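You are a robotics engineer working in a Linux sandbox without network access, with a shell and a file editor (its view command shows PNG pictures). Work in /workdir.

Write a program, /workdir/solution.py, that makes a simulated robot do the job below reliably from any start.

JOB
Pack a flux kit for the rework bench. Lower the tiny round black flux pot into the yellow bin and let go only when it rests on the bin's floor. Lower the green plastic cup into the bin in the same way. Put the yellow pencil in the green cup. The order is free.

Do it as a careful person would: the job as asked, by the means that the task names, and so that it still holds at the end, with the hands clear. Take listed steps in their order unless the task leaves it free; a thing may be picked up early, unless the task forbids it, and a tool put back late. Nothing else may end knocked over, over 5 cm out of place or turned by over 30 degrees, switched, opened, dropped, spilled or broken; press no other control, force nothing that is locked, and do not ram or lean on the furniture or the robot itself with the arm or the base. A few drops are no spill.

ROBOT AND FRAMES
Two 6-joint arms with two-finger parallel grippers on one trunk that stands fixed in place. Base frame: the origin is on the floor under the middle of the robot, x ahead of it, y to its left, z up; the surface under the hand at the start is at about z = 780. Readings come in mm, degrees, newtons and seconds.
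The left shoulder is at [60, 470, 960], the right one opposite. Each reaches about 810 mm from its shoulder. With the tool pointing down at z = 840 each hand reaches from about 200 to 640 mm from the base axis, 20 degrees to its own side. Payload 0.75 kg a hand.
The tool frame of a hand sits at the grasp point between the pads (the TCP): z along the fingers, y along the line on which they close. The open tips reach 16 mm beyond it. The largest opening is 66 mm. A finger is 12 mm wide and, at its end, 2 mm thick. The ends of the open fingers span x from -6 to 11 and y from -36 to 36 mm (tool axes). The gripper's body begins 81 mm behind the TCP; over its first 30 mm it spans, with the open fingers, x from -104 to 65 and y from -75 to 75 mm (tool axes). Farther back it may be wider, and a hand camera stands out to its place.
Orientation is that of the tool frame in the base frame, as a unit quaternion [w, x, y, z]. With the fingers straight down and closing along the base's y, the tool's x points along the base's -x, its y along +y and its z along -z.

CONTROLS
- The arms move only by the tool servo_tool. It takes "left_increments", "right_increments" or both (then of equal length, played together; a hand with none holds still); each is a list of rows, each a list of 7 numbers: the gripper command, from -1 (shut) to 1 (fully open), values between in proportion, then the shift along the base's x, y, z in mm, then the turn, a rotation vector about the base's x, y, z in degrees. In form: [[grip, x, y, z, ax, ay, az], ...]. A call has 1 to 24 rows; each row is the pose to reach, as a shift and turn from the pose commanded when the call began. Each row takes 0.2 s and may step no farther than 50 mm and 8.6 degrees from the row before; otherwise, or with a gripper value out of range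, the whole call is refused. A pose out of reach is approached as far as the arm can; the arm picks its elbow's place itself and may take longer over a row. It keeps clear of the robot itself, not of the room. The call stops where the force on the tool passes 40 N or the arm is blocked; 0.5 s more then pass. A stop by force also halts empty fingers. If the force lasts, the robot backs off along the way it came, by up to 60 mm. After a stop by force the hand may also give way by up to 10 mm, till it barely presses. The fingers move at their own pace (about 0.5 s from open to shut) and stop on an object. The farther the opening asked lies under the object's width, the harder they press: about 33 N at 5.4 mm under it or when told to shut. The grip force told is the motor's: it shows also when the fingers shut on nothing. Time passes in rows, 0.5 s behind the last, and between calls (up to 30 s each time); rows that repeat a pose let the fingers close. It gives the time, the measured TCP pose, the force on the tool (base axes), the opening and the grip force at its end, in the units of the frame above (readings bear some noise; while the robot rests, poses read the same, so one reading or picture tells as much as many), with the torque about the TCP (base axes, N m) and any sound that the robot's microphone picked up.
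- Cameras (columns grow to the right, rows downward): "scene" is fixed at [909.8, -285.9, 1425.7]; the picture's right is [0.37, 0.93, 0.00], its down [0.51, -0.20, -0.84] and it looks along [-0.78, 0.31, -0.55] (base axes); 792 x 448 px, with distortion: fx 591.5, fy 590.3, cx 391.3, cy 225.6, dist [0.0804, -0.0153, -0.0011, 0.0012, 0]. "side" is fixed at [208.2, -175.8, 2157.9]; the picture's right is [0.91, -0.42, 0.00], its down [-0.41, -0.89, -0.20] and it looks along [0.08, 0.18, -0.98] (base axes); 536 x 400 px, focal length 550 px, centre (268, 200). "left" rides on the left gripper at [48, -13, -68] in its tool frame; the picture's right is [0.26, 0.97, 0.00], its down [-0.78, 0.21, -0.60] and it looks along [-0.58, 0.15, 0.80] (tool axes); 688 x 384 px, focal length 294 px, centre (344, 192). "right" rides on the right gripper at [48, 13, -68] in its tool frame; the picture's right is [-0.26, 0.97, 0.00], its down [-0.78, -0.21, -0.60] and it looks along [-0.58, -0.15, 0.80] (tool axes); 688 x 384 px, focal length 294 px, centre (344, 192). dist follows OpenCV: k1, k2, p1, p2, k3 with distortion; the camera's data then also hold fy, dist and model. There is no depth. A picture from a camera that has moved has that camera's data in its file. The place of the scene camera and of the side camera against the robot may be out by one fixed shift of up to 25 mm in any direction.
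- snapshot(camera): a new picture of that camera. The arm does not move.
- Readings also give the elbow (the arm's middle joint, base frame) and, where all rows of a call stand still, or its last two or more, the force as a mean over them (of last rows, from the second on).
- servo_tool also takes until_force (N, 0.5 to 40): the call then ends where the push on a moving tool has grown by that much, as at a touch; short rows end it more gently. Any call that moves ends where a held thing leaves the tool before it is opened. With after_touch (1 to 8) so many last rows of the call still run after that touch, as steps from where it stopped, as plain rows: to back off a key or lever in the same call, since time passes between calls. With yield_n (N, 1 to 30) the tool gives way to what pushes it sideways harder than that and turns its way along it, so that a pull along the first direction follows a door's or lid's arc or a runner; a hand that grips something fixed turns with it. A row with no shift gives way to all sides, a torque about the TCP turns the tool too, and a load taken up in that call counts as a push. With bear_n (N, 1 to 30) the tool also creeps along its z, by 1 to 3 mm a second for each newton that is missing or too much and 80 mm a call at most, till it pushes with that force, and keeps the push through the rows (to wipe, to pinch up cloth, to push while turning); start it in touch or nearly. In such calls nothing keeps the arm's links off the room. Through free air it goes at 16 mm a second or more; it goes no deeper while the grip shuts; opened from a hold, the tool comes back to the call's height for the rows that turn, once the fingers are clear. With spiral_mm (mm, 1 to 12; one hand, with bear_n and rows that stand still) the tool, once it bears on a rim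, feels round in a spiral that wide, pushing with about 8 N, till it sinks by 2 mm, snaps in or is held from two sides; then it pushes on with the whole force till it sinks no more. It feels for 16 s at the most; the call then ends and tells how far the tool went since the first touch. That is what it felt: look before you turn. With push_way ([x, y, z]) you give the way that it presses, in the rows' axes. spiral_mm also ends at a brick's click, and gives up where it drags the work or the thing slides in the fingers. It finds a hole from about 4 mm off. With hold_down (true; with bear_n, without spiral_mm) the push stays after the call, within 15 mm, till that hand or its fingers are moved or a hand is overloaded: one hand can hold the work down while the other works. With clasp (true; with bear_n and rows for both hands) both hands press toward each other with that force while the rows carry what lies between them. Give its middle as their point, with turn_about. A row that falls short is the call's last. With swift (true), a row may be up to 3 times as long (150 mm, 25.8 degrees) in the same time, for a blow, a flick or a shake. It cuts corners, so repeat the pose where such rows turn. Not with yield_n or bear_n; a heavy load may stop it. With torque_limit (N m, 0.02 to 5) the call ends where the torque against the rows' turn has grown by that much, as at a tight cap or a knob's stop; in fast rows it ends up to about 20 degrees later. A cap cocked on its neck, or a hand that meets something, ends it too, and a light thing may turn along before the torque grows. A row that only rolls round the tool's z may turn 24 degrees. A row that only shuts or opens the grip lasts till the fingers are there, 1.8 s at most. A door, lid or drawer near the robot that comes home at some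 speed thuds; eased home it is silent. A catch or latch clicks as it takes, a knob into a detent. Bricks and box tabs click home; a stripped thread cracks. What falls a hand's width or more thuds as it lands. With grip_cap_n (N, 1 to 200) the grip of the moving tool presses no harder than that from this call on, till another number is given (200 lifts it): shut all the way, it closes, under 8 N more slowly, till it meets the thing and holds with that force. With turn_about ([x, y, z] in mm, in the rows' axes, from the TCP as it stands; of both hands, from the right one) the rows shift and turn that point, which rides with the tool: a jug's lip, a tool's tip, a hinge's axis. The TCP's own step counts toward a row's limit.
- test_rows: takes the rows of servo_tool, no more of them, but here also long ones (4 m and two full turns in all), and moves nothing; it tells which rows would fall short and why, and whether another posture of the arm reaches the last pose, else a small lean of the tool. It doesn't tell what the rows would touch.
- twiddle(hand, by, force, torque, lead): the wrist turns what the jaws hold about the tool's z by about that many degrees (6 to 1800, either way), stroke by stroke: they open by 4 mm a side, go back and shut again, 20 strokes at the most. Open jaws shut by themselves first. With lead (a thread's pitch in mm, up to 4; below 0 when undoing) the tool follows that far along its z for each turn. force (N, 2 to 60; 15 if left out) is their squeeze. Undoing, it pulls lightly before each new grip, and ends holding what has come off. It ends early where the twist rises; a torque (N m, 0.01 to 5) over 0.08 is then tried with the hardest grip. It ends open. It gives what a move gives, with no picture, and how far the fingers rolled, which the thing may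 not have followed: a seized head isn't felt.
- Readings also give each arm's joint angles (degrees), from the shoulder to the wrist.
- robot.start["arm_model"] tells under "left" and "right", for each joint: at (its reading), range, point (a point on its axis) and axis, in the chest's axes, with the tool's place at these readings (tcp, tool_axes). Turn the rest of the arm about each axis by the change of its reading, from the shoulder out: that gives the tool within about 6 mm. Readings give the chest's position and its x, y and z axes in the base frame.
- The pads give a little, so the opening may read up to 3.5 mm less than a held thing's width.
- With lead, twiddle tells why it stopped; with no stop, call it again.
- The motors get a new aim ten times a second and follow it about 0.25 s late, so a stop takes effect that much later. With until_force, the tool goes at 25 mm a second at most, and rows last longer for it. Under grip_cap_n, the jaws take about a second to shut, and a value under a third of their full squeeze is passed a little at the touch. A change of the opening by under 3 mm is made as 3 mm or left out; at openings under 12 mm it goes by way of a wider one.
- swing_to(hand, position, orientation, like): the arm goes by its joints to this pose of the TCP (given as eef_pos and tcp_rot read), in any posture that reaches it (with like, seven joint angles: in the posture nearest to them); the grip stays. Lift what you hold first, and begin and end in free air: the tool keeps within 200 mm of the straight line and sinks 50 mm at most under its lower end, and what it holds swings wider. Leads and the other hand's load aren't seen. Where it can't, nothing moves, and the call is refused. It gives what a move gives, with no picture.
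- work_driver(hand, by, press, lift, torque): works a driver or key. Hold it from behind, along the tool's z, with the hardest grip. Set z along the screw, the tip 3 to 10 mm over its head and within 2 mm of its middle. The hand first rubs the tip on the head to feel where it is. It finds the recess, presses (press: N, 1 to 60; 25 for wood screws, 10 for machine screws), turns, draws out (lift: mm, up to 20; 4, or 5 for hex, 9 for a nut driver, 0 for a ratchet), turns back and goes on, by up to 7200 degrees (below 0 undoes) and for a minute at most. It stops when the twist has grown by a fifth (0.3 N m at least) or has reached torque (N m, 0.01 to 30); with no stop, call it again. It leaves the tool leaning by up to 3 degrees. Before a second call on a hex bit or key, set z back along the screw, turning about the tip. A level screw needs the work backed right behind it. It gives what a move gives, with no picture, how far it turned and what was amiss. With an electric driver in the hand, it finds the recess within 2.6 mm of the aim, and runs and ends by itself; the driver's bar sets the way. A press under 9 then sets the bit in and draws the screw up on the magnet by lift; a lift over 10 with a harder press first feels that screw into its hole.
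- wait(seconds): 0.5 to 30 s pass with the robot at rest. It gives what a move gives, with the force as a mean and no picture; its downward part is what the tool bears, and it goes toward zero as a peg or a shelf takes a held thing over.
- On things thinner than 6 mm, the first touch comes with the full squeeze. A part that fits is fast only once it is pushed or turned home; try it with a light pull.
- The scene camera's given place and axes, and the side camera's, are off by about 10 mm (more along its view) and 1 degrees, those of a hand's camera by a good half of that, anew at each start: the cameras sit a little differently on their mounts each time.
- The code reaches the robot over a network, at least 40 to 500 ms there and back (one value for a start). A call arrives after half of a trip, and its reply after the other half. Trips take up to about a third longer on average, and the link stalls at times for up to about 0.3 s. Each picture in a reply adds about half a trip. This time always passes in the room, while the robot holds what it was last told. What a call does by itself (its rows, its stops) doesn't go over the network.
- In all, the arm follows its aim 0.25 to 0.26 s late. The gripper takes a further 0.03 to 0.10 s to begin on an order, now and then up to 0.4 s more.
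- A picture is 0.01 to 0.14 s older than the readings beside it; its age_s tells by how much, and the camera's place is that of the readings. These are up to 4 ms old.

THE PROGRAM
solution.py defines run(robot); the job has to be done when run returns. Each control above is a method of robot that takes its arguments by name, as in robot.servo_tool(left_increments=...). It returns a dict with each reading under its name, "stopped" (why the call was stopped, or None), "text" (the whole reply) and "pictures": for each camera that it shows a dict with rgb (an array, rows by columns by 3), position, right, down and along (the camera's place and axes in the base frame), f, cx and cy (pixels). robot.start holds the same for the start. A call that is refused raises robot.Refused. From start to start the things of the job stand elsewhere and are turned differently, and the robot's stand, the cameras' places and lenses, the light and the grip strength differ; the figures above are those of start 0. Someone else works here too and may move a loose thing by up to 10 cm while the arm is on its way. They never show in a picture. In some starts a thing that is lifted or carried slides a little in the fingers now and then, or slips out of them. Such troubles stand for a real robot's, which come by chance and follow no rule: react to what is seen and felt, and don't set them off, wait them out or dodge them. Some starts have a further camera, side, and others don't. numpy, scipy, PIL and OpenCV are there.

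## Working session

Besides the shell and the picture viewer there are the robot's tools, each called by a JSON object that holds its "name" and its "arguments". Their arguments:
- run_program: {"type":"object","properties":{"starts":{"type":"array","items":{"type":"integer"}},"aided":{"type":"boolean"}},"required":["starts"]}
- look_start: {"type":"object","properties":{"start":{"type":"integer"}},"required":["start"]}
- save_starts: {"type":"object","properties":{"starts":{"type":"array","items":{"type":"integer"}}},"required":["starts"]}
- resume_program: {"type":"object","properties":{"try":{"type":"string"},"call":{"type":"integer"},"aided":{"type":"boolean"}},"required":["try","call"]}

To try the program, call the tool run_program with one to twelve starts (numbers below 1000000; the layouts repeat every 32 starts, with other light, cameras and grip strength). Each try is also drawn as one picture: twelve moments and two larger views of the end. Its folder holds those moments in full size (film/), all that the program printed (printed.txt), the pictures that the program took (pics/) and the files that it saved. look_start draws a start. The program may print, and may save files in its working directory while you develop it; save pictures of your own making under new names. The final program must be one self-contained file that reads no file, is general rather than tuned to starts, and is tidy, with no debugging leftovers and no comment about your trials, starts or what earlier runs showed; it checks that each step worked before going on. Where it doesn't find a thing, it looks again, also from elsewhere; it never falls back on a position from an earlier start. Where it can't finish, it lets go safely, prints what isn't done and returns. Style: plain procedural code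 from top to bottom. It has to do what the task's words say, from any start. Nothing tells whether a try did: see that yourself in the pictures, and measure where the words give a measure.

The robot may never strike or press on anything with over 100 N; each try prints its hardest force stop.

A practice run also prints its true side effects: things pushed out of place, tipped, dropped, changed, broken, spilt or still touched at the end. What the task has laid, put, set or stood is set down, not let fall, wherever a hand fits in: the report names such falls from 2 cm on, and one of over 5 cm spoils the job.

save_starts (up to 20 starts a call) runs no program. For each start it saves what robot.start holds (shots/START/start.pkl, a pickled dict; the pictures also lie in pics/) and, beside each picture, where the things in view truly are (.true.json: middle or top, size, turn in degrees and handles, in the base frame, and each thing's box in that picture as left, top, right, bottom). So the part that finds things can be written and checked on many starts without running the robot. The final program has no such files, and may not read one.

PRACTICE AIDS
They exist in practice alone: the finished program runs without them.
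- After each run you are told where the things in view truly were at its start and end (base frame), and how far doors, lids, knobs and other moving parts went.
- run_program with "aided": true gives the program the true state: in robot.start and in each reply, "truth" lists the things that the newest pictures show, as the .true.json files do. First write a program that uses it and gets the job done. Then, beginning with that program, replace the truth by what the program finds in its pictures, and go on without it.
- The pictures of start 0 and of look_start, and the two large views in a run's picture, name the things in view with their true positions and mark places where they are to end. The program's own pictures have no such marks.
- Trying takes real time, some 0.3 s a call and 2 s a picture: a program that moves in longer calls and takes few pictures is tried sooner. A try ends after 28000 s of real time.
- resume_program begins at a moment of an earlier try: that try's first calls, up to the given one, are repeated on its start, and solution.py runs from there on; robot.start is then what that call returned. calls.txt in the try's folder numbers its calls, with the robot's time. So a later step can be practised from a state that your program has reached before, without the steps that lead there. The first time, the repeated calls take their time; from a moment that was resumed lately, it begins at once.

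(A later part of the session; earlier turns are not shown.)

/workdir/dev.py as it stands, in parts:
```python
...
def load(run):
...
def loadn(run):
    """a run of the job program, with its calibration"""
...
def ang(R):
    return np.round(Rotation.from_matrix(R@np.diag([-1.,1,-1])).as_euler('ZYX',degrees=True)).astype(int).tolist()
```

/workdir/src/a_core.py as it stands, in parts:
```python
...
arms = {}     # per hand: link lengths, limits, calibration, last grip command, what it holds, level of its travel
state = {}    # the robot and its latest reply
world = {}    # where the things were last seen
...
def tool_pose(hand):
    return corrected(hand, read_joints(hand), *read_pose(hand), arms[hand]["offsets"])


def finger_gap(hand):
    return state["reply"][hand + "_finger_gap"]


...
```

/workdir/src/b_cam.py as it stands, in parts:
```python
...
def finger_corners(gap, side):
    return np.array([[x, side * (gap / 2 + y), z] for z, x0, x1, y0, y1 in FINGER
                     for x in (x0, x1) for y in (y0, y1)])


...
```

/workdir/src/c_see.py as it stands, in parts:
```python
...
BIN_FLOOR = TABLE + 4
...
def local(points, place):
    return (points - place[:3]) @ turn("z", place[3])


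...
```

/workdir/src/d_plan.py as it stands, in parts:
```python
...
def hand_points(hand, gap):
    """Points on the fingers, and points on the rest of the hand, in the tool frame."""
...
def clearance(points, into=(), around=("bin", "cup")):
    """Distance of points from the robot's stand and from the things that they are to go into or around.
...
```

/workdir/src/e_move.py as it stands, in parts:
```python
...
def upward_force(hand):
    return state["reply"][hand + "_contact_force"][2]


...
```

```bash
cd /workdir && cat > t76.py <<'EOF'
from dev import *
for run in sys.argv[1:]:
    run='/workdir/runs/'+run
    L=pickle.load(open(run+'/log.pkl','rb'));E=pickle.load(open(run+'/end.pkl','rb'));arms.update(E['arms']);N=E['notes']
    for n in N:
        if n['f']!='take' or n['a'][1]!='pencil': continue
        hand=n['a'][0]
        g=[m for m in N if m['f']=='set_gap' and n['c0']<=m['c0']<n.get('c1',0) and m['a'][1]==0]
        if not g: continue
        k=g[0]['c1']-1;t0=L[k][2]['time'];s=''
        for j in range(k,len(L)):
            nm,kw,d=L[j]
            if isinstance(d,str) or nm=='snapshot': continue
            if nm=='servo_tool' and hand+'_increments' in kw and kw[hand+'_increments'][0][0]>-1: break
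            state['reply']=d;R,p=tool_pose(hand)
            T=d.get('truth') or [];T=T['things'] if isinstance(T,dict) else T
            t=next((t for t in T if t['name']=='pencil'),None)
            if nm=='servo_tool' and (j-k<5 or j%4==0 or finger_gap(hand)<1): s+=f" | {d['time']-t0:.0f}s g{finger_gap(hand)} f{d[hand+'_grasp_force']:.0f}"+(f" z{((t['centre']-p)@R)[2]:.1f}" if t else '')+(f" at {p.astype(int)}" if finger_gap(hand)<1 else '')
            if finger_gap(hand)<1: break
        print(run.split('/')[-1],ang(g[0]['pose'][0])[1],s)
EOF
python t76.py 027_start85 020_start47 023_start101 026_start53 027_start53 027_start136 027_start143 027_start145 027_start134
```

```text
027_start85 0  | 0s g6.2 f22 z13.3 | 1s g6.2 f22 z13.1 | 6s g0.0 f0 z55.3 at [387 300 840]
027_start85 0  | 0s g6.7 f11 z13.5 | 1s g6.7 f12 z13.4 | 2s g6.7 f11 z13.2 | 4s g6.7 f11 z13.5 | 15s g6.7 f11 z13.9 | 18s g6.4 f11 z13.4
027_start85 -50  | 0s g6.2 f22 z38.7 | 2s g5.5 f12 z48.4 | 7s g5.5 f13 z51.2 | 12s g5.5 f12 z51.5 | 15s g5.8 f13 z50.2 | 17s g5.8 f13 z50.5 | 21s g5.8 f13 z49.6 | 27s g5.8 f13 z49.4 | 35s g5.8 f13 z49.5
020_start47 1  | 0s g6.2 f27 z13.8 | 2s g6.2 f27 z14.8 | 3s g6.2 f27 z14.0 | 8s g6.2 f27 z14.5 | 14s g6.2 f27 z13.7 | 15s g0.0 f0 z71.2 at [481 116 855]
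020_start47 -50  | 0s g6.0 f28 z38.0 | 2s g6.0 f29 z38.3 | 8s g6.0 f29 z42.4 | 15s g6.0 f29 z41.9 | 23s g6.0 f29 z42.1
023_start101 0  | 0s g6.3 f26 z13.1 | 2s g6.3 f26 z12.6 | 7s g6.3 f26 z13.3 | 12s g0.0 f0 z136.2 at [319 262 920]
023_start101 -50  | 0s g5.9 f26 z37.6 | 2s g6.3 f14 z40.7 | 7s g5.9 f12 z45.5 | 13s g5.9 f12 z46.4 | 29s g5.9 f13 z41.4 | 36s g5.5 f11 z42.6
026_start53 0  | 0s g6.2 f26 z12.4 | 2s g6.2 f26 z12.4 | 5s g0.0 f0 z957.3 at [344 176 963]
027_start53 0  | 0s g6.2 f21 z12.5 | 1s g6.2 f21 z12.7 | 6s g6.2 f22 z13.2 | 10s g6.2 f22 z12.5 | 16s g6.2 f21 z13.2 | 20s g6.2 f21 z12.6
027_start53 -50  | 0s g6.6 f11 z39.3 | 2s g5.8 f13 z40.8 | 7s g5.8 f13 z42.2 | 12s g5.8 f13 z43.1 | 15s g5.8 f13 z42.2 | 19s g5.8 f13 z42.2 | 22s g5.8 f13 z42.3 | 29s g5.8 f13 z41.8 | 32s g5.8 f13 z43.0
027_start136 0  | 0s g6.2 f20 z12.0 | 1s g6.2 f21 z12.0 | 3s g6.2 f20 z12.2 | 6s g6.2 f20 z12.3 | 15s g6.2 f20 z12.8 | 19s g6.2 f21 z11.7 | 23s g6.2 f21 z12.1
027_start136 -50  | 0s g6.2 f20 z40.5 | 3s g6.2 f20 z41.0 | 8s g6.2 f20 z41.7 | 12s g6.2 f20 z41.2 | 28s g6.2 f20 z42.3 | 32s g6.2 f21 z42.9 | 41s g6.2 f20 z42.5 | 46s g6.2 f20 z43.0 | 50s g6.2 f20 z42.2
027_start143 0  | 0s g6.2 f26 z12.8 | 2s g6.2 f26 z13.0 | 3s g6.2 f26 z12.5 | 8s g6.2 f26 z12.6 | 15s g6.2 f26 z13.5 | 26s g6.2 f26 z13.8 | 30s g6.2 f26 z12.8
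027_start143 -50  | 0s g6.6 f11 z35.1 | 3s g6.6 f11 z35.4 | 8s g6.6 f11 z40.1 | 12s g6.6 f11 z40.5 | 30s g6.6 f11 z41.1 | 35s g6.6 f11 z40.7 | 44s g6.6 f11 z41.3 | 55s g6.6 f11 z40.6
027_start145 1  | 0s g6.3 f25 z12.8 | 1s g6.3 f24 z13.7 | 5s g6.3 f25 z12.8 | 12s g6.3 f25 z13.7 | 15s g6.3 f25 z13.0 | 19s g6.3 f25 z13.5
027_start145 -51  | 0s g6.3 f26 z39.8 | 3s g6.3 f26 z39.2 | 8s g6.3 f26 z39.0 | 12s g6.3 f26 z40.9 | 15s g6.3 f25 z39.8 | 27s g6.3 f25 z42.3 | 33s g6.3 f26 z41.3 | 40s g6.3 f26 z41.3 | 44s g6.3 f26 z41.6 | 49s g6.3 f26 z40.6
027_start134 15  | 0s g6.2 f23 z13.9 | 2s g6.5 f10 z13.9 | 7s g6.5 f11 z16.3 | 21s g6.5 f10 z16.2 | 25s g5.9 f10 z15.6
027_start134 -50  | 0s g6.2 f24 z40.7 | 3s g6.2 f24 z41.2 | 8s g6.2 f24 z44.1 | 13s g5.9 f11 z41.7 | 16s g5.9 f11 z43.0 | 32s g5.9 f12 z42.2 | 37s g5.9 f11 z42.1 | 46s g5.9 f11 z41.6 | 56s g5.9 f11 z42.0
```

```bash
cd /workdir && cat > t77.py <<'EOF'
from dev import *
from multiprocessing import Pool
def job(run):
    L=pickle.load(open(run+'/log.pkl','rb'));E=pickle.load(open(run+'/end.pkl','rb'));arms.update(E['arms']);N=E['notes'];out=[]
    for n in N:
        if n['f']!='set_down' or not n['r']: continue
        par=[m['f'] for m in N if m['c0']<=n['c0']<m.get('c1',0) and m['f'] in('pack_pot','pack_cup')]
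        if not par: continue
        name={'pack_pot':'flux pot','pack_cup':'plastic cup'}[par[0]];hand=n['a'][0]
        td=[m for m in N if m['f']=='touch_down' and n['c0']<=m['c0']<n['c1']][-1]
        def tr(k):
            T=L[k][2].get('truth') or [];T=T['things'] if isinstance(T,dict) else T
            return next((t for t in T if t['name']==name),None)
        k=td['c1']-1;seq=[]
        for j in range(max(k-5,td['c0']-1),k+2):
            t=tr(j);state['reply']=L[j][2]
            seq.append((t['centre'][2] if t else np.nan,t['tilt'] if t else np.nan,tool_pose(hand)[1][2],upward_force(hand),L[j][1][hand+'_increments'][0][3] if hand+'_increments' in L[j][1] else 0))
        out.append((run.split('/')[-1],name,np.array(seq)))
    return out
with Pool(2) as p: R=sum(p.map(job,sorted(glob.glob('/workdir/runs/02[0123567]_*')),1),[])
pickle.dump(R,open('rel.pkl','wb'))
for name in('flux pot','plastic cup'):
    S=[r for r in R if r[1]==name];h=np.array([r[2][-2,0]-r[2][-1,0] for r in S]);h0=np.array([r[2][-3,0]-r[2][-1,0] for r in S])
    print(name,len(S),'nan',np.isnan(h).sum(),'drop',np.nanpercentile(h,[0,50,75,90,95,100]),'before ease',np.nanpercentile(h0,[0,50,75,90,95,100]),'tilt',np.nanpercentile([r[2][-2,1] for r in S],[50,90,100]))
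    for r in sorted(S,key=lambda r:-np.nan_to_num(r[2][-2,0]-r[2][-1,0]))[:7]: print(' ',r[0],'z',r[2][:,0]-r[2][-1,0],'tilt',r[2][-2,1],'tool',r[2][:,2]-r[2][-3,2],'F',r[2][:,3],'back',r[2][-2,4])
EOF
python t77.py
```

```text
multiprocessing.pool.RemoteTraceback: 
"""
Traceback (most recent call last):
  File "/workdir/t77.py", line 17, in job
    seq.append((t['centre'][2] if t else np.nan,t['tilt'] if t else np.nan,tool_pose(hand)[1][2],upward_force(hand),L[j][1][hand+'_increments'][0][3] if hand+'_increments' in L[j][1] else 0))
                                                                           ~~~~~~~~~^^^^^^
  File "/workdir/src/a_core.py", line 115, in tool_pose
    return corrected(hand, read_joints(hand), *read_pose(hand), arms[hand]["offsets"])
                           ~~~~~~~~~~~^^^^^^
  File "/workdir/src/a_core.py", line 106, in read_joints
    return np.array(state["reply"][hand + "_joint angles"])[JOINTS]
                    ~~~~~~~~~~~~~~^^^^^^^^^^^^^^^^^^^^^^^^
KeyError: 'right_joint angles'
"""

The above exception was the direct cause of the following exception:

Traceback (most recent call last):
  File "/workdir/t77.py", line 20, in <module>
    with Pool(2) as p: R=sum(p.map(job,sorted(glob.glob('/workdir/runs/02[0123567]_*')),1),[])
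                             ~~~~~^^^^^^^^^^^^^^^^^^^^^^^^^^^^^^^^^^^^^^^^^^^^^^^^^^^^^^^^
KeyError: 'right_joint angles'
```

```bash
cd /workdir && sed -i "s/for j in range(max(k-5,td\['c0'\]-1),k+2):/for j in range(max(k-5,td['c0']),k+2):/" t77.py && python t77.py
```

```text
flux pot 74 nan 0 drop [0. 0. 0. 0. 0. 4.] before ease [0. 0. 0. 0. 0. 4.] tilt [1. 1. 3.]
  026_start60 z [6. 4. 4. 4. 4. 4. 0.] tilt 2.0 tool [2.41 0.21 0.11 0.   0.   0.   0.19] F [ 4.9  4.4  7.5  9.1 11.3  4.9  0.3] back 4.292
  020_start41 z [2. 1. 1. 1. 1. 1. 0.] tilt 3.0 tool [ 1.88  0.18  0.06  0.1   0.    0.   -0.38] F [ 5.3  7.   7.9 10.5 10.4  6.2  3.9] back 4.316
  023_start100 z [1. 1. 1. 0. 1. 1. 0.] tilt 2.0 tool [ 0.24  0.24  0.23  0.22  0.    0.03 -4.51] F [ 6.7  6.2  8.5  8.5 10.1  5.2  3.6] back 4.26
  020_start40 z [1. 0. 0. 0. 0. 0. 0.] tilt 1.0 tool [ 0.83 -0.17 -0.18  0.11  0.   -0.    0.2 ] F [5.3 7.6 7.7 9.3 9.5 5.6 0.2] back 4.669
  020_start42 z [2. 0. 0. 0. 0. 0.] tilt 1.0 tool [ 1.39  0.19 -0.01  0.    0.    0.01] F [ 5.8  6.3  9.5 11.5  7.5  1. ] back 3.107
  020_start43 z [1. 0. 0. 0. 0. 0. 0.] tilt 1.0 tool [ 0.83  0.22  0.21  0.11  0.   -0.   -2.01] F [ 3.9  6.8  8.4  8.9 12.6  8.7  3.4] back 4.284
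  020_start44 z [3. 1. 1. 0. 0. 0. 0.] tilt 0.0 tool [ 3.2   1.08  0.48  0.09  0.   -0.2  -1.44] F [ 6.   5.3  5.2  8.2 10.9  6.6  3.1] back 3.422
plastic cup 82 nan 0 drop [0. 1. 2. 2. 2. 3.] before ease [0. 1. 2. 2. 2. 3.] tilt [ 4.  6. 24.]
  027_start84 z [4. 2. 2. 3. 3. 3. 0.] tilt 8.0 tool [ 2.37  0.36  0.39  0.3   0.   -0.11 -0.11] F [ 5.5  7.5  8.3  9.5 11.8  1.3  2.6] back 4.137
  020_start40 z [4. 2. 2. 2. 2. 2. 0.] tilt 8.0 tool [2.69 1.31 0.5  0.3  0.   0.   0.08] F [ 6.1  5.2  7.2  7.9 10.8  6.   0.8] back 3.191
  020_start42 z [3. 2. 2. 2. 1. 2. 0.] tilt 4.0 tool [2.05 0.96 0.78 0.68 0.   0.   0.1 ] F [ 4.8  6.   8.4  8.8 15.4  8.6  2.1] back 3.536
  020_start43 z [4. 2. 2. 2. 2. 2. 0.] tilt 5.0 tool [ 2.59  0.3   0.1   0.1   0.    0.   -0.6 ] F [5.5 6.8 8.1 9.8 9.5 5.2 4.2] back 4.197
  020_start44 z [4. 2. 2. 2. 2. 2. 0.] tilt 5.0 tool [ 2.39  0.79  0.3   0.3   0.   -0.09 -0.28] F [ 5.8  4.3  7.8  8.3 11.1  4.9  4.3] back 3.711
  020_start50 z [2. 2. 2. 2. 2. 2. 0.] tilt 24.0 tool [ 0.99  0.8   0.3   0.2   0.   -0.   -0.01] F [ 6.9  9.1  9.8  9.8 11.5  7.1  2.2] back 3.702
  020_start51 z [2. 2. 2. 2. 2. 2. 0.] tilt 5.0 tool [ 0.42  0.33  0.01 -0.09  0.   -0.    0.29] F [ 5.   5.3  7.8  9.3 12.   6.8 -0.2] back 4.172
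```

```bash
cd /workdir && cat > t78.py <<'EOF'
from dev import *
R=pickle.load(open('rel.pkl','rb'))
print([(r[0],r[2][-2,1]) for r in R if r[2][-2,1]>7])
for run in ('026_start60','027_start92'):
  L,E=loadn(run);N=E['notes']
  for n in N:
    if n['f']=='plan_pot_set' and 90<n['c0']<125: print(n['c0'],n['a'],round(n['r'][0],1),ang(n['r'][1]),n['r'][2].round(),'bin',n['world']['bin'].round(1))
  td=[n for n in N if n['f']=='touch_down'][0];world.update(td['world']);hand=td['a'][0]
  for j in range(td['c0']-8,td['c1']+2):
    d=L[j][2]
    if 'left_eef_pos' not in d: continue
    state['reply']=d;Rr,p=tool_pose(hand);T=d['truth'];T=T['things'] if isinstance(T,dict) else T
    t={x['name']:x for x in T};f,b=hand_points(hand,finger_gap(hand))
    cl=[clearance(p+q@Rr.T,into=('bin',),around=()) for q in(f,b)]
    print(j,p.round(1),d[hand+'_contact_force'],t.get('flux pot',{}).get('centre'),t['parts bin']['centre'],t['parts bin']['yaw'],'free',cl[0].min().round(),cl[1].min().round(),b[cl[1].argmin()].round(),local(p+Rr@b[cl[1].argmin()],world['bin']).round())
EOF
python t78.py
```

```text
[('020_start40', np.float64(8.0)), ('020_start50', np.float64(24.0)), ('023_start100', np.float64(9.0)), ('027_start84', np.float64(8.0))]
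96 [ 371.  -114.6  869.5] [0.8, 1.5, 5.3] [366.0, -116.0, 864.0] [345.0, -80.0, 843.0] 128.0 free 18.0 23.0 [ 68.  13. -77.] [ 49.  -9. 135.]
98 [ 370.8 -114.7  854.9] [-0.1, -1.3, 5.2] [366.0, -116.0, 849.0] [345.0, -80.0, 843.0] 128.0 free 18.0 21.0 [ 68.  13. -77.] [ 49.  -9. 121.]
99 [ 371.  -113.8  841.7] [1.9, 1.8, 3.8] [366.0, -115.0, 836.0] [345.0, -80.0, 843.0] 128.0 free 18.0 20.0 [ 68.  13. -77.] [ 50.  -9. 107.]
100 [ 370.5 -113.7  829.2] [2.3, 2.8, 4.2] [366.0, -115.0, 824.0] [345.0, -80.0, 843.0] 128.0 free 19.0 20.0 [ 68.  13. -77.] [50. -9. 95.]
101 [ 370.4 -115.1  818.1] [-2.4, -3.0, 5.0] [365.0, -116.0, 813.0] [345.0, -80.0, 843.0] 128.0 free 18.0 21.0 [ 17. -75. -70.] [-1. 79. 97.]
102 [ 370.7 -115.3  817.7] [-3.2, -3.6, 3.7] [366.0, -117.0, 812.0] [345.0, -80.0, 843.0] 128.0 free 17.0 21.0 [ 17. -75. -70.] [-1. 79. 97.]
104 [ 370.7 -114.8  816.3] [-1.6, -2.8, 4.7] [366.0, -116.0, 811.0] [345.0, -80.0, 843.0] 128.0 free 18.0 21.0 [ 68.  13. -77.] [49. -9. 82.]
105 [ 370.5 -115.   814.9] [-2.3, -3.4, 4.2] [366.0, -116.0, 809.0] [345.0, -80.0, 843.0] 128.0 free 17.0 21.0 [-17. -75. -70.] [-32.  79. 107.]
106 [ 370.5 -114.7  813.6] [-1.7, -2.1, 5.1] [366.0, -116.0, 808.0] [345.0, -80.0, 843.0] 128.0 free 18.0 21.0 [ 68.  13. -77.] [49. -9. 80.]
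107 [ 370.9 -114.2  812.2] [1.3, 2.6, 4.1] [366.0, -116.0, 807.0] [345.0, -80.0, 843.0] 128.0 free 18.0 21.0 [ 68.  13. -77.] [49. -9. 78.]
108 [ 370.8 -114.6  810.9] [-0.4, -0.3, 4.1] [366.0, -116.0, 805.0] [345.0, -80.0, 843.0] 128.0 free 18.0 21.0 [ 68.  13. -77.] [49. -9. 77.]
109 [ 370.3 -115.   808.1] [-3.2, -3.9, 4.0] [365.0, -116.0, 803.0] [345.0, -80.0, 843.0] 128.0 free 18.0 21.0 [ 68.  13. -77.] [49. -9. 74.]
110 [ 370.8 -114.5  807.3] [-0.3, -0.3, 4.1] [366.0, -116.0, 802.0] [345.0, -80.0, 843.0] 128.0 free 18.0 21.0 [ 68.  13. -77.] [49. -9. 73.]
111 [ 370.6 -114.7  805.1] [-2.6, -3.7, 4.8] [365.0, -116.0, 799.0] [345.0, -80.0, 843.0] 128.0 free 18.0 21.0 [ 68.  13. -77.] [49. -9. 71.]
112 [ 370.8 -114.2  804.8] [-0.9, -0.3, 4.9] [366.0, -116.0, 799.0] [345.0, -80.0, 843.0] 128.0 free 18.0 21.0 [ 68.  13. -77.] [ 49. -10.  71.]
113 [ 370.7 -114.2  802.6] [1.0, 2.1, 4.4] [366.0, -116.0, 797.0] [345.0, -80.0, 843.0] 128.0 free 18.0 19.0 [-92.  22. -94.] [-93. -18. 144.]
114 [ 370.7 -114.2  802.5] [-0.2, 1.9, 7.5] [366.0, -116.0, 797.0] [345.0, -80.0, 843.0] 128.0 free 18.0 19.0 [-92.  22. -94.] [-93. -18. 144.]
115 [ 370.8 -114.2  802.4] [-0.4, 0.7, 9.1] [366.0, -116.0, 797.0] [345.0, -80.0, 843.0] 128.0 free 18.0 19.0 [-92.  22. -94.] [-93. -19. 144.]
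116 [ 370.8 -114.2  802.4] [-1.5, 0.2, 11.3] [366.0, -116.0, 797.0] [345.0, -80.0, 843.0] 128.0 free 18.0 19.0 [-92.  22. -94.] [-93. -19. 144.]
117 [ 370.8 -114.1  802.4] [-5.4, -7.5, 4.9] [366.0, -116.0, 797.0] [345.0, -80.0, 843.0] 128.0 free 18.0 19.0 [-92.  22. -94.] [-93. -19. 144.]
118 [ 370.6 -114.2  802.6] [-2.2, -4.2, 0.3] [366.0, -117.0, 793.0] [346.0, -79.0, 843.0] 129.0 free 18.0 19.0 [-92.  22. -94.] [-93. -18. 144.]
119 [ 370.6 -116.6  949.7] [-0.4, -0.6, -7.3] [366.0, -117.0, 793.0] [346.0, -79.0, 843.0] 129.0 free 35.0 86.0 [ 64.  13. -66.] [ 41.  -9. 205.]
96 [ 371.3 -114.9  869.8] [1.1, 1.1, 4.1] [369.0, -119.0, 855.0] [345.0, -80.0, 843.0] 128.0 free 19.0 23.0 [ 68.  13. -77.] [ 50.  -9. 135.]
98 [ 370.3 -114.8  855.6] [1.4, 1.2, 4.4] [368.0, -119.0, 841.0] [345.0, -80.0, 843.0] 128.0 free 19.0 19.0 [ 68.  13. -77.] [ 51.  -8. 121.]
99 [ 370.4 -115.4  841. ] [-1.7, -0.9, 3.2] [368.0, -120.0, 826.0] [345.0, -80.0, 843.0] 128.0 free 18.0 20.0 [ 17. -75. -70.] [ -0.  80. 120.]
100 [ 371.1 -115.4  827.4] [0.9, 2.6, 4.8] [369.0, -120.0, 812.0] [345.0, -80.0, 843.0] 128.0 free 18.0 21.0 [ 68.  13. -77.] [49. -9. 93.]
101 [ 371.8 -115.1  820.4] [2.2, 3.6, 5.4] [370.0, -119.0, 805.0] [345.0, -80.0, 843.0] 128.0 free 17.0 21.0 [ 68.  13. -77.] [49. -9. 87.]
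102 [ 371.7 -115.3  820. ] [0.2, 1.7, 5.4] [369.0, -120.0, 805.0] [345.0, -80.0, 843.0] 128.0 free 17.0 21.0 [ 68.  13. -77.] [49. -9. 86.]
104 [ 371.5 -115.7  817.2] [-0.9, -1.6, 4.7] [369.0, -120.0, 802.0] [345.0, -80.0, 843.0] 128.0 free 17.0 21.0 [ 17. -75. -70.] [-1. 79. 96.]
105 [ 371.5 -115.5  815.8] [-0.7, -0.6, 4.9] [369.0, -120.0, 801.0] [345.0, -80.0, 843.0] 128.0 free 17.0 21.0 [ 68.  13. -77.] [49. -9. 82.]
106 [ 371.4 -115.6  814.4] [-2.2, -0.6, 5.2] [369.0, -120.0, 799.0] [345.0, -80.0, 843.0] 128.0 free 17.0 21.0 [ 68.  13. -77.] [49. -9. 80.]
107 [ 371.6 -115.3  813.1] [-2.0, -0.9, 4.9] [369.0, -120.0, 798.0] [345.0, -80.0, 843.0] 128.0 free 18.0 21.0 [ 68.  13. -77.] [49. -9. 79.]
108 [ 371.6 -115.4  812.8] [-0.6, -0.5, 4.6] [369.0, -120.0, 798.0] [345.0, -80.0, 843.0] 128.0 free 18.0 21.0 [ 68.  13. -77.] [49. -9. 79.]
109 [ 371.7 -115.4  811.3] [0.1, 0.4, 4.9] [369.0, -119.0, 796.0] [345.0, -80.0, 843.0] 128.0 free 17.0 21.0 [ 68.  13. -77.] [49. -9. 77.]
110 [ 371.6 -115.4  808.8] [-2.0, -1.3, 3.6] [369.0, -120.0, 794.0] [345.0, -80.0, 843.0] 128.0 free 18.0 21.0 [ 68.  13. -77.] [49. -9. 75.]
111 [ 372.  -115.2  808.4] [-1.1, -0.1, 6.4] [370.0, -119.0, 793.0] [345.0, -80.0, 843.0] 128.0 free 17.0 21.0 [ 68.  13. -77.] [49. -9. 74.]
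112 [ 372.2 -115.   808.1] [-1.5, 1.0, 8.2] [370.0, -119.0, 793.0] [345.0, -80.0, 843.0] 128.0 free 17.0 21.0 [ 68.  13. -77.] [49. -9. 74.]
113 [ 372.7 -114.8  808.1] [0.3, 1.6, 11.4] [370.0, -119.0, 793.0] [345.0, -80.0, 843.0] 128.0 free 17.0 21.0 [ 68.  13. -77.] [ 49. -10.  74.]
114 [ 373.1 -114.7  808. ] [4.7, 7.1, 4.9] [371.0, -119.0, 793.0] [345.0, -80.0, 843.0] 128.0 free 17.0 21.0 [-40. -16. -84.] [-49.  19. 121.]
115 [ 373.  -114.9  808.3] [-3.4, -5.4, -0.6] [371.0, -119.0, 793.0] [345.0, -80.0, 843.0] 128.0 free 17.0 21.0 [ 68.  13. -77.] [ 49. -10.  74.]
116 [ 371.8 -117.1  949.4] [0.4, 0.1, -7.4] [371.0, -119.0, 793.0] [345.0, -80.0, 843.0] 128.0 free 35.0 85.0 [ 64.  13. -66.] [ 40.  -9. 205.]
```

```bash
cd /workdir && cat > t79.py <<'EOF'
from dev import *
from multiprocessing import Pool
def job(run):
    L=pickle.load(open(run+'/log.pkl','rb'));E=pickle.load(open(run+'/end.pkl','rb'));arms.update(E['arms']);N=E['notes'];out=[]
    for n in N:
        if n['f']!='take' or n['a'][1]!='pot' or not n['r']: continue
        hand=n['a'][0];g=[m for m in N if m['f']=='set_gap' and n['c0']<=m['c0']<n['c1'] and m['a'][1]==0][0];seq=[]
        for j in range(g['c1']-1,len(L)):
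            nm,kw,d=L[j]
            if isinstance(d,str) or nm=='snapshot': continue
            if nm=='servo_tool' and hand+'_increments' in kw and kw[hand+'_increments'][0][0]>-1: break
            state['reply']=d;R,p=tool_pose(hand);T=d.get('truth') or [];T=T['things'] if isinstance(T,dict) else T
            t=next((t for t in T if t['name']=='flux pot'),None)
            if t: seq.append([j,t['centre'][2]-p[2],*((t['centre']-p)@R),finger_gap(hand),(p+finger_corners(20,1)@R.T)[:,2].min()-BIN_FLOOR,(p+n['load']@R.T)[:,2].min()-BIN_FLOOR])
        out.append((run.split('/')[-1],ang(g['pose'][0])[1],np.array(seq)))
    return out
with Pool(2) as p: R=sum(p.map(job,sorted(glob.glob('/workdir/runs/02[0123567]_*')),1),[])
print('dz at grip',np.percentile([r[2][0,1] for r in R],[0,10,50,90,100]),'tips at rest',np.sort([r[2][-1,-2] for r in R]).round(1),'load',np.sort([r[2][-1,-1] for r in R]).round(1))
for r in R:
    s=r[2];d=np.diff(s[:,1])
    if abs(s[-1,1]-s[0,1])>3: k=abs(d).argmax();print(r[0],r[1],'dz',s[0,1].round(1),s[-1,1].round(1),'jump at',s[k+1,0]-s[0,0],s[k,2:6],s[k+1,2:6],'tips',s[-1,-2].round(1))
EOF
python t79.py
```

```text
dz at grip [-18.17 -16.85 -16.07 -14.64 -13.94] tips at rest [ 0.3  1.   4.7  5.   5.2  5.3  5.4  5.5  5.5  5.5  5.5  5.7  5.8  6.1  6.1  6.2  6.2  6.2  6.4  6.5  6.5  6.6  6.6  6.6  6.6  6.8  6.9  6.9  6.9  6.9  7.   7.   7.   7.   7.1  7.1  7.1  7.1  7.1
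  7.2  7.2  7.2  7.2  7.4  7.4  7.4  7.4  7.5  7.5  7.6  7.6  7.7  7.7  7.7  7.8  7.8  7.8  7.9  7.9  8.   8.1  8.1  8.1  8.1  8.6  8.9  9.4  9.8 10.  10.2 12.9 13.  14.6 15.5] load [-6.3 -5.1 -2.3 -2.  -1.3 -1.3 -1.3 -1.3 -1.1 -1.1 -1.1 -1.  -1.  -1.  -0.9 -0.9 -0.9 -0.8 -0.8 -0.7 -0.7 -0.6 -0.6 -0.6 -0.5 -0.5 -0.4 -0.4 -0.4 -0.4 -0.4 -0.3 -0.3 -0.3 -0.2 -0.2 -0.2 -0.2 -0.1
 -0.1 -0.1 -0.  -0.  -0.   0.   0.   0.   0.   0.   0.1  0.1  0.2  0.2  0.2  0.2  0.2  0.3  0.3  0.3  0.3  0.4  0.5  0.5  0.6  0.7  0.9  1.   2.2  2.3  2.7  3.4  6.4  6.9  8.6]
020_start42 -15 dz -16.3 -23.2 jump at 1.0 [ 0.3   0.95 16.75 18.9 ] [ 0.68  0.89 21.55 18.6 ] tips 14.6
021_start68 -22 dz -14.5 -22.0 jump at 14.0 [ 0.75 -0.75 17.49 19.1 ] [ 2.99 -0.04 21.86 18.7 ] tips 12.9
022_start78 -15 dz -14.7 -9.7 jump at 3.0 [10.08  3.47 12.03 18.8 ] [ 9.68  2.22  9.48 18.8 ] tips 1.0
022_start97 -15 dz -18.0 -21.5 jump at 6.0 [ 2.15  2.02 17.87 19.  ] [ 3.04  2.07 21.66 19.  ] tips 13.0
026_start60 -22 dz -15.6 -5.4 jump at 2.0 [ 2.03  4.63 11.36 19.1 ] [ 7.51  2.54  3.31 18.4 ] tips 0.3
027_start85 -15 dz -15.5 -24.2 jump at 2.0 [14.97 -1.46 12.32 18.9 ] [13.28 -2.68 22.   18.6 ] tips 15.5
```

```bash
cd /workdir && cat > t80.py <<'EOF'
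from dev import *
from multiprocessing import Pool
def job(run):
    L=pickle.load(open(run+'/log.pkl','rb'));E=pickle.load(open(run+'/end.pkl','rb'));arms.update(E['arms']);N=E['notes'];out=[]
    for n in N:
        if n['f']!='take' or n['a'][1]!='cup' or not n['r']: continue
        hand=n['a'][0];g=[m for m in N if m['f']=='set_gap' and n['c0']<=m['c0']<n['c1'] and m['a'][1]==0][0];seq=[]
        for j in range(g['c1']-1,len(L)):
            nm,kw,d=L[j]
            if isinstance(d,str) or nm=='snapshot': continue
            if nm=='servo_tool' and hand+'_increments' in kw and kw[hand+'_increments'][0][0]>-1: break
            state['reply']=d;R,p=tool_pose(hand);T=d.get('truth') or [];T=T['things'] if isinstance(T,dict) else T
            t=next((t for t in T if t['name']=='plastic cup'),None)
            w='/'.join(m['f'] for m in N if m['c0']<=j<m.get('c1',1e9) and m['f'] in('rise','travel','lower','touch_down'))
            if t: seq.append((j,w,round(d['time']-L[g['c1']-1][2]['time']),t['tilt'],int(t['centre'][2]),(t['centre']-p)@R))
        s=''
        for a,b in zip(seq,seq[1:]):
            if np.linalg.norm(a[5]-b[5])>6: s+=f' | {b[0]} {b[1]} {b[2]}s z{b[4]} d{(b[5]-a[5]).round()} tilt {a[3]}->{b[3]}'
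        sh=[m['c0'] for m in N if m['f']=='has_shifted' and m['r'] and seq[0][0]<=m['c0']<=seq[-1][0]]
        if s or seq[-1][3]>7: out.append(f"{run.split('/')[-1]} end tilt {seq[-1][3]} shifted {sh}{s}")
    return out
with Pool(2) as p: print('\n'.join(sum(p.map(job,sorted(glob.glob('/workdir/runs/02[0123567]_*')),1),[])))
EOF
python t80.py
```

```text
020_start40 end tilt 8 shifted [288] | 286 rise 2s z969 d[-10.  -2.  13.] tilt 4->13
020_start42 end tilt 4 shifted [] | 229 travel 13s z1027 d[12. -1. -4.] tilt 3->6 | 230 travel 17s z1003 d[ -1. -10.   2.] tilt 6->6
020_start44 end tilt 2 shifted [] | 217 travel 10s z997 d[ 8. -4.  6.] tilt 0->3
020_start44 end tilt 5 shifted [] | 280 travel 12s z1011 d[12. -9. -3.] tilt 2->5 | 281 travel 17s z1009 d[ -7. -13.   4.] tilt 5->5
020_start45 end tilt 7 shifted [] | 218 travel 13s z1024 d[ 0. -9.  3.] tilt 7->9
020_start47 end tilt 1 shifted [266] | 264 rise 2s z977 d[-7.  2.  6.] tilt 3->7
020_start48 end tilt 4 shifted [] | 214 travel 12s z996 d[-1. -8.  2.] tilt 1->3
020_start50 end tilt 24 shifted [334]
021_start64 end tilt 5 shifted [] | 295 travel 13s z1005 d[-18.  49.  11.] tilt 1->4 | 296 travel 15s z993 d[-32.  -4.   8.] tilt 4->3 | 311 travel/rise 34s z971 d[ 2. -7.  5.] tilt 9->4 | 313 travel 37s z993 d[19.  9. -7.] tilt 2->2 | 330 travel/rise 56s z977 d[-1. -3.  5.] tilt 5->1 | 332 travel 61s z987 d[ 36. -17. -12.] tilt 3->3 | 349 travel 86s z1011 d[-62.   1.  22.] tilt 1->6 | 366 travel 106s z999 d[ 4.  5. -1.] tilt 6->4
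021_start65 end tilt 6 shifted [] | 213 rise 3s z972 d[-6. -1.  6.] tilt 3->6
021_start68 end tilt 3 shifted [227] | 226 rise 2s z986 d[-6.  0. 11.] tilt 7->13
021_start69 end tilt 5 shifted [] | 236 travel 13s z989 d[ 7. -8. -5.] tilt 6->4
021_start71 end tilt 1 shifted [240, 245] | 238 rise 3s z955 d[-2. -5. 15.] tilt 2->6 | 244 travel 12s z1003 d[8. 8. 6.] tilt 9->5
021_start74 end tilt 3 shifted [] | 222 travel 15s z1025 d[ 8.  0. -3.] tilt 2->6 | 223 travel 19s z1005 d[ 1. -8.  1.] tilt 6->5
022_start100 end tilt 4 shifted [457] | 456 travel 14s z1001 d[-4.  5.  5.] tilt 4->14
022_start76 end tilt 3 shifted [] | 284 travel 13s z991 d[13. -9. -3.] tilt 1->4 | 285 travel 18s z1008 d[ -8. -13.   3.] tilt 4->4
022_start77 end tilt 5 shifted [] | 220 travel 11s z1026 d[-3.  6.  5.] tilt 8->7
022_start80 end tilt 2 shifted [] | 216 travel 14s z994 d[ 0. -7.  2.] tilt 1->2
023_start100 end tilt 9 shifted []
023_start101 end tilt 3 shifted [] | 299 travel 12s z983 d[  9. -12.  -4.] tilt 8->4
023_start103 end tilt 6 shifted [] | 375 travel 12s z1014 d[-1.  6.  1.] tilt 3->8
023_start106 end tilt 4 shifted [] | 221 travel 13s z1025 d[ 9.  0. -3.] tilt 3->6 | 222 travel 18s z1006 d[  0. -10.   1.] tilt 6->5
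023_start69 end tilt 6 shifted [] | 236 travel 12s z984 d[  7. -10.  -4.] tilt 8->5
023_start99 end tilt 7 shifted [] | 222 travel 12s z1007 d[-4.  4.  3.] tilt 5->9
025_start55 end tilt 1 shifted [] | 216 travel 11s z992 d[-5. -5.  1.] tilt 2->1
026_start55 end tilt 3 shifted [] | 222 travel 11s z993 d[-5. -4. -0.] tilt 2->2
026_start62 end tilt 7 shifted [] | 222 travel 12s z995 d[-2. -5.  8.] tilt 9->6
027_start133 end tilt 6 shifted [] | 218 travel 15s z986 d[ 3. 14. -2.] tilt 8->8
027_start143 end tilt 2 shifted [308, 313] | 317 travel 28s z1007 d[-7. -0.  5.] tilt 10->5 | 318 travel 33s z994 d[-2. -6.  1.] tilt 5->3
027_start145 end tilt 4 shifted [] | 302 travel 13s z1007 d[-0.  8. -0.] tilt 2->4
027_start84 end tilt 8 shifted [283] | 281 rise 3s z981 d[-5. -1.  9.] tilt 8->12
```

```bash
cd /workdir && cat build.sh && wc -l src/*.py && cat src/f_job.py
```

```text
#!/bin/sh
cd /workdir; cat src/*.py > solution.py; [ "$1" = final ] || cat devtail.py >> solution.py; python -c "import solution"
  123 src/a_core.py
  187 src/b_cam.py
  352 src/c_see.py
  264 src/d_plan.py
  168 src/e_move.py
  313 src/f_job.py
 1407 total


# ---------------------------------------------------------------- keeping track of the things

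AREA = np.array([[210.0, -540.0], [640.0, 540.0]])


def note(name, place):
    world[name] = np.array(place, float)
    world[name][2] = BIN_FLOOR if name in ("pot", "cup") and in_bin(name) else TABLE


def find(name, views, low, high):
    """Looks for a thing in views, within a rectangle of the table, and notes its place. Returns whether it is there."""
    low, high = np.maximum(low, AREA[0]), np.minimum(high, AREA[1])
    if name == "pencil":
        place = find_pencil(views, low, high)
    elif name == "pot":
        place = find_pot(views, low, high, BIN_FLOOR)
        place = find_pot(views, low, high, TABLE) if place is None else place
    else:
        place = find_vessel(name, views, low, high)
    if place is not None:
        note(name, place)
    return place is not None


def get_bearings():
    """Surveys the table, calibrates the arms on these views and finds the things. Returns whether the bin is there."""
    views = []
    for _ in range(2):
        views += survey()
        if calibrate(views) > 40 and find("bin", views, *AREA):
            for name in ("cup", "pot", "pencil"):
                find(name, views, *AREA)
            map_clutter(views)
            return True
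    return False


def look_for(name, views, hands=HANDS):
    """Adds a view of a thing's last place, by the hand that gets the best one. Returns whether the views show it."""
    target = np.r_[np.clip(world[name][:2], *AREA), TABLE]
    plans = {hand: plan_look(hand, target, views) for hand in hands}
    hand = max(hands, key=lambda hand: plans[hand][0])
    park(other_hand(hand))
    if np.isfinite(plans[hand][0]):
        travel(hand, *plans[hand][1:])
    views.append(look(hand))
    return find(name, views, target[:2] - 140, target[:2] + 140)


def locate(name, hands=HANDS):
    """Finds a thing anew near its last place, from up to three sides. Returns the last view, or None if it is gone."""
    views = []
    return views[-1] if name in world and any(look_for(name, views, hands) for _ in range(3)) else None


def search(name):
    """Finds a thing near its last place, or else anywhere on the table. Returns whether it was found."""
    if locate(name):
        return True
    views = survey()
    for other in ("bin", "cup"):
        find(other, views, *AREA)
    return find(name, views, *AREA) and locate(name) is not None


def check_bin(hand):
    """The idle hand looks from its rest whether the bin has been moved, and if so finds it and what is in it anew.
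    Returns whether it stands where it stood."""
    idle = other_hand(hand)
    park(idle)
    views = [look(idle)]
    if not bin_has_moved(views[0]):
        return True
    hands, before = (idle,) if arms[hand]["holds"] else HANDS, world["bin"]
    inside = {name: local(world[name][:3], before) for name in ("pot", "cup")
              if in_bin(name) and name != arms[hand]["holds"]}
    for _ in range(3):
        look_for("bin", views, hands)
    if np.linalg.norm(world["bin"][:2] - before[:2]) < 12:
        state["alarm"] += 0.05      # it was a false alarm, which must not hold the job up again and again
    for name, spot in inside.items():
        world[name][:3] = placed(spot, world["bin"])
        locate(name, hands)
    park(idle)
    return False


def has_shifted(hand):
    """Looks how a held cup hangs in the fingers now. Returns whether that has changed by much."""
    if arms[hand]["holds"] != "cup":
        return False
    before = arms[hand]["load"]
    arms[hand]["load"] = fit_held_cup(look(hand), look(other_hand(hand)), before)
    return np.linalg.norm(arms[hand]["load"] - before, axis=1).max() > 14


# ---------------------------------------------------------------- taking and setting down

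def approach(hand, name, plan, heights):
    """Goes down towards a thing and looks at it from two heights. Returns the planned pose, corrected by what
    was seen, or None where the thing isn't there any more or the way is blocked."""
    score, rotation, position = plan
    park(other_hand(hand))
    if np.isinf(score) or not travel(hand, rotation, position):
        return None
    for height, most in zip(heights, (12, 5)):
        if not (check_bin(hand) and lower(hand, rotation, position, height)):
            return None
        place = fit_edges(name, world[name], look(hand))
        if place is None:
            return None
        shift = place[:3] - world[name][:3]
        if name == "pencil":
            shift -= heading(place[3]) * (shift @ heading(place[3]))
        if np.linalg.norm(shift) > most:
            return None
        world[name][:3] += shift
        position = position + shift
    return rotation, position


def take(hand, name, plan, level=SAFE):
    """Grips a thing and lifts it to the level at which it is to be carried. Returns whether the hand holds it."""
    set_gap(hand, OPEN[name])
    pose = approach(hand, name, plan, (50, 28))
    if pose is None or not lower(hand, *pose, 6 if name == "pencil" else 0):
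        return False
    set_gap(hand, HELD[name][1] + 4)
    if name == "pencil" and not touch_down(hand, 12, ease=4):
        return False
    set_gap(hand, 0, grip_cap_n=SQUEEZE[name])
    state["put"].discard(name)
    if not HELD[name][0] < finger_gap(hand) < HELD[name][1]:
        set_gap(hand, OPEN[name])
        return False
    rotation, position = tool_pose(hand)
    arms[hand].update(holds=name, load=(placed(SHAPES[name][0], world[name]) - position) @ rotation, level=level)
    rise(hand)
    has_shifted(hand)
    return not has_lost(hand)


def load_points(hand):
    rotation, position = tool_pose(hand)
    return position + arms[hand]["load"] @ rotation.T


def let_go(hand):
    """Opens the fingers, notes where that leaves the thing, and draws the hand up and clear."""
    name = arms[hand]["holds"]
    if name:
        note(name, np.r_[load_points(hand).mean(0), world[name][3]])
        set_gap(hand, LOOSE[name])
    arms[hand].update(holds=None, load=NOTHING, level=SAFE)
    rise(hand)
    set_gap(hand, MAX_GAP)


def set_down(hand, planner):
    """Carries what the hand holds to where the planner wants it as things stand, and lowers it.
    Lets go only once it is felt to rest there, as low as it should. Returns whether it did."""
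    margin = 18 if arms[hand]["holds"] == "cup" else 9
    for _ in range(5):
        score, *pose = planner()
        if np.isinf(score) or not travel(hand, *pose):
            break
        if has_shifted(hand) or not check_bin(hand):
            continue
        if not all(lower(hand, *pose, height) and check_bin(hand) for height in (60, margin)):
            continue
        if touch_down(hand, margin + 12) and load_points(hand)[:, 2].min() < BIN_FLOOR + 11:
            let_go(hand)
            return True
        state["blocked"].append((hand, *pose))
    return False


def give_up(hand, planner):
    """Frees the hand after a failed step. What it still holds goes back to the table, or else straight down."""
    if arms[hand]["holds"] and not has_lost(hand) and not set_down(hand, planner):
        touch_down(hand, tool_pose(hand)[1][2] - TABLE)
    let_go(hand)


# ---------------------------------------------------------------- the steps of the job

def best_grip(grips, plan_pick, plan_set):
    """Of grips (hand, lean, how the thing is held), the one that best suits both taking and setting down."""
    scores = []
    for hand, pitch, hold in grips:
        score = plan_pick(hand, hold)[0]
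        scores.append(min(score, plan_set(hand, hold)[0]) + 0.1 * pitch if np.isfinite(score) else score)
    return max(scores), *grips[np.argmax(scores)][::2]


def pack_pot():
    grips = [(hand, pitch, pitch) for hand in HANDS for pitch in (-15, -22, -30)]
    score, hand, pitch = best_grip(grips, plan_pot_pick, plan_pot_set)
    if np.isinf(score):
        return
    pick = plan_pot_pick(hand, pitch)
    if take(hand, "pot", pick) and set_down(hand, lambda: plan_pot_set(hand, pitch)):
        state["put"].add("pot")
    else:
        give_up(hand, lambda: pick)


def move_pencil():
    """Lays the pencil where there is room for the leaning grip. It is carried low if nothing stands in the way."""
    plans = {hand: plan_pencil_move(hand) for hand in HANDS}
    hand = max(HANDS, key=lambda hand: plans[hand][0])
    score, pick, lay = plans[hand]
    if np.isinf(score):
        return
    load = (placed(SHAPES["pencil"][0], world["pencil"]) - pick[2]) @ pick[1]
    low_way = path(hand, (pick[1], pick[2] + 30 * UP), (lay[1], lay[2] + 30 * UP), 10.0, False)
    level = TABLE + 30 if rate_poses(hand, *low_way, LOOSE["pencil"], load).min() > 24 else SAFE
    if not (take(hand, "pencil", pick, level) and set_down(hand, lambda: lay)):
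        give_up(hand, lambda: pick)


def put_in_cup(hand):
    """Looks how the pencil hangs in the fingers, stands it in the cup and lets go. Returns whether it got there."""
    gripped = np.array([arms[hand]["load"][:6].mean(0), arms[hand]["load"][-6:].mean(0)]) * [1, 0, 1]
    gripped = gripped[np.argsort(np.linalg.norm(gripped, axis=1))]
    for _ in range(4):
        view = None if has_lost(hand) else locate("cup", (hand,))
        if view is None or has_lost(hand):
            break
        ends = fit_held_pencil(view, gripped)
        arms[hand]["load"] = pencil_points(ends)
        pose = approach(hand, "cup", plan_pencil_set(hand, ends), (108, 45))
        if pose is not None and lower(hand, *pose, 0):
            let_go(hand)
            return True
    return False


def pack_pencil():
    plans = {hand: plan_pencil_pick(hand) for hand in HANDS}
    hand = max(HANDS, key=lambda hand: plans[hand][0] + min(plan_look(hand, world["cup"][:3], [])[0] - 22, 0))
    if plans[hand][0] < 18:
        move_pencil()
        return
    if take(hand, "pencil", plans[hand]):
        state["put"].add("pencil")      # even if it slips out on the way, it may end up in the cup
        if put_in_cup(hand):
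            return
    give_up(hand, lambda: plans[hand])


def pack_cup():
    """Sets the cup into the bin, or first nearer to the other hand where no hand reaches both."""
    grips = [(hand, pitch, rim_pinch(pitch, side))
             for hand in HANDS for pitch in (0, -15, -30, -40) for side in (1, -1)]
    for plan_set in (plan_cup_set, plan_cup_move):
        score, hand, load = best_grip(grips, plan_cup_pick, plan_set)
        if score > 10:
            break
    if np.isinf(score):
        return
    held = take(hand, "cup", plan_cup_pick(hand, load))
    if not (held and set_down(hand, lambda: plan_set(hand, arms[hand]["load"]))):
        give_up(hand, lambda: plan_cup_move(hand, arms[hand]["load"]))
    elif plan_set is plan_cup_set:
        state["put"].add("cup")


def is_packed(name):
    """Whether a thing was put in its place and is seen to be there; the cup has to stand upright."""
    views = []
    while name in state["put"] and len(views) < 3:
        if name == "pencil":
            if look_for("cup", views) and pencil_in_cup(views[-1]):
                return True
        elif look_for(name, views):
            if not in_bin(name):
                break
            if name == "pot" or fit_edges(name, world[name], views[-1]) is not None:
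                return True
    return False


def pack(name, step):
    """Tries a step of the job, each time after finding its things anew. Returns whether it is seen to be done."""
    for _ in range(8):
        if is_packed(name):
            return True
        found = all(search(thing) for thing in (("cup", "pencil") if name == "pencil" else (name,)))
        if not found or (name in state["put"] and in_bin(name)):
            break
        step()
    return is_packed(name)


def run(robot):
    state.update(robot=robot, reply=robot.start, surveys=0, alarm=1.05, blocked=[], put=set())
    arms.update({hand: read_arm(robot.start, hand) for hand in HANDS})
    pot = pencil = cup = False
    if get_bearings():
        for _ in range(2):      # the second round checks the cup's load and makes up for what is still open
            pot = pot or pack("pot", pack_pot)
            pencil = pack("pencil", pack_pencil)
            cup = pack("cup", pack_cup)
    for hand in HANDS:
        park(hand)
    undone = [words for done, words in ((pot, "the flux pot is not seen lowered into the bin"),
                                        (pencil, "the pencil is not seen in the cup"),
                                        (cup, "the cup is not seen lowered into the bin")) if not done]
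    print("Not done: " + "; ".join(undone) if undone else "The flux kit is packed.")
```

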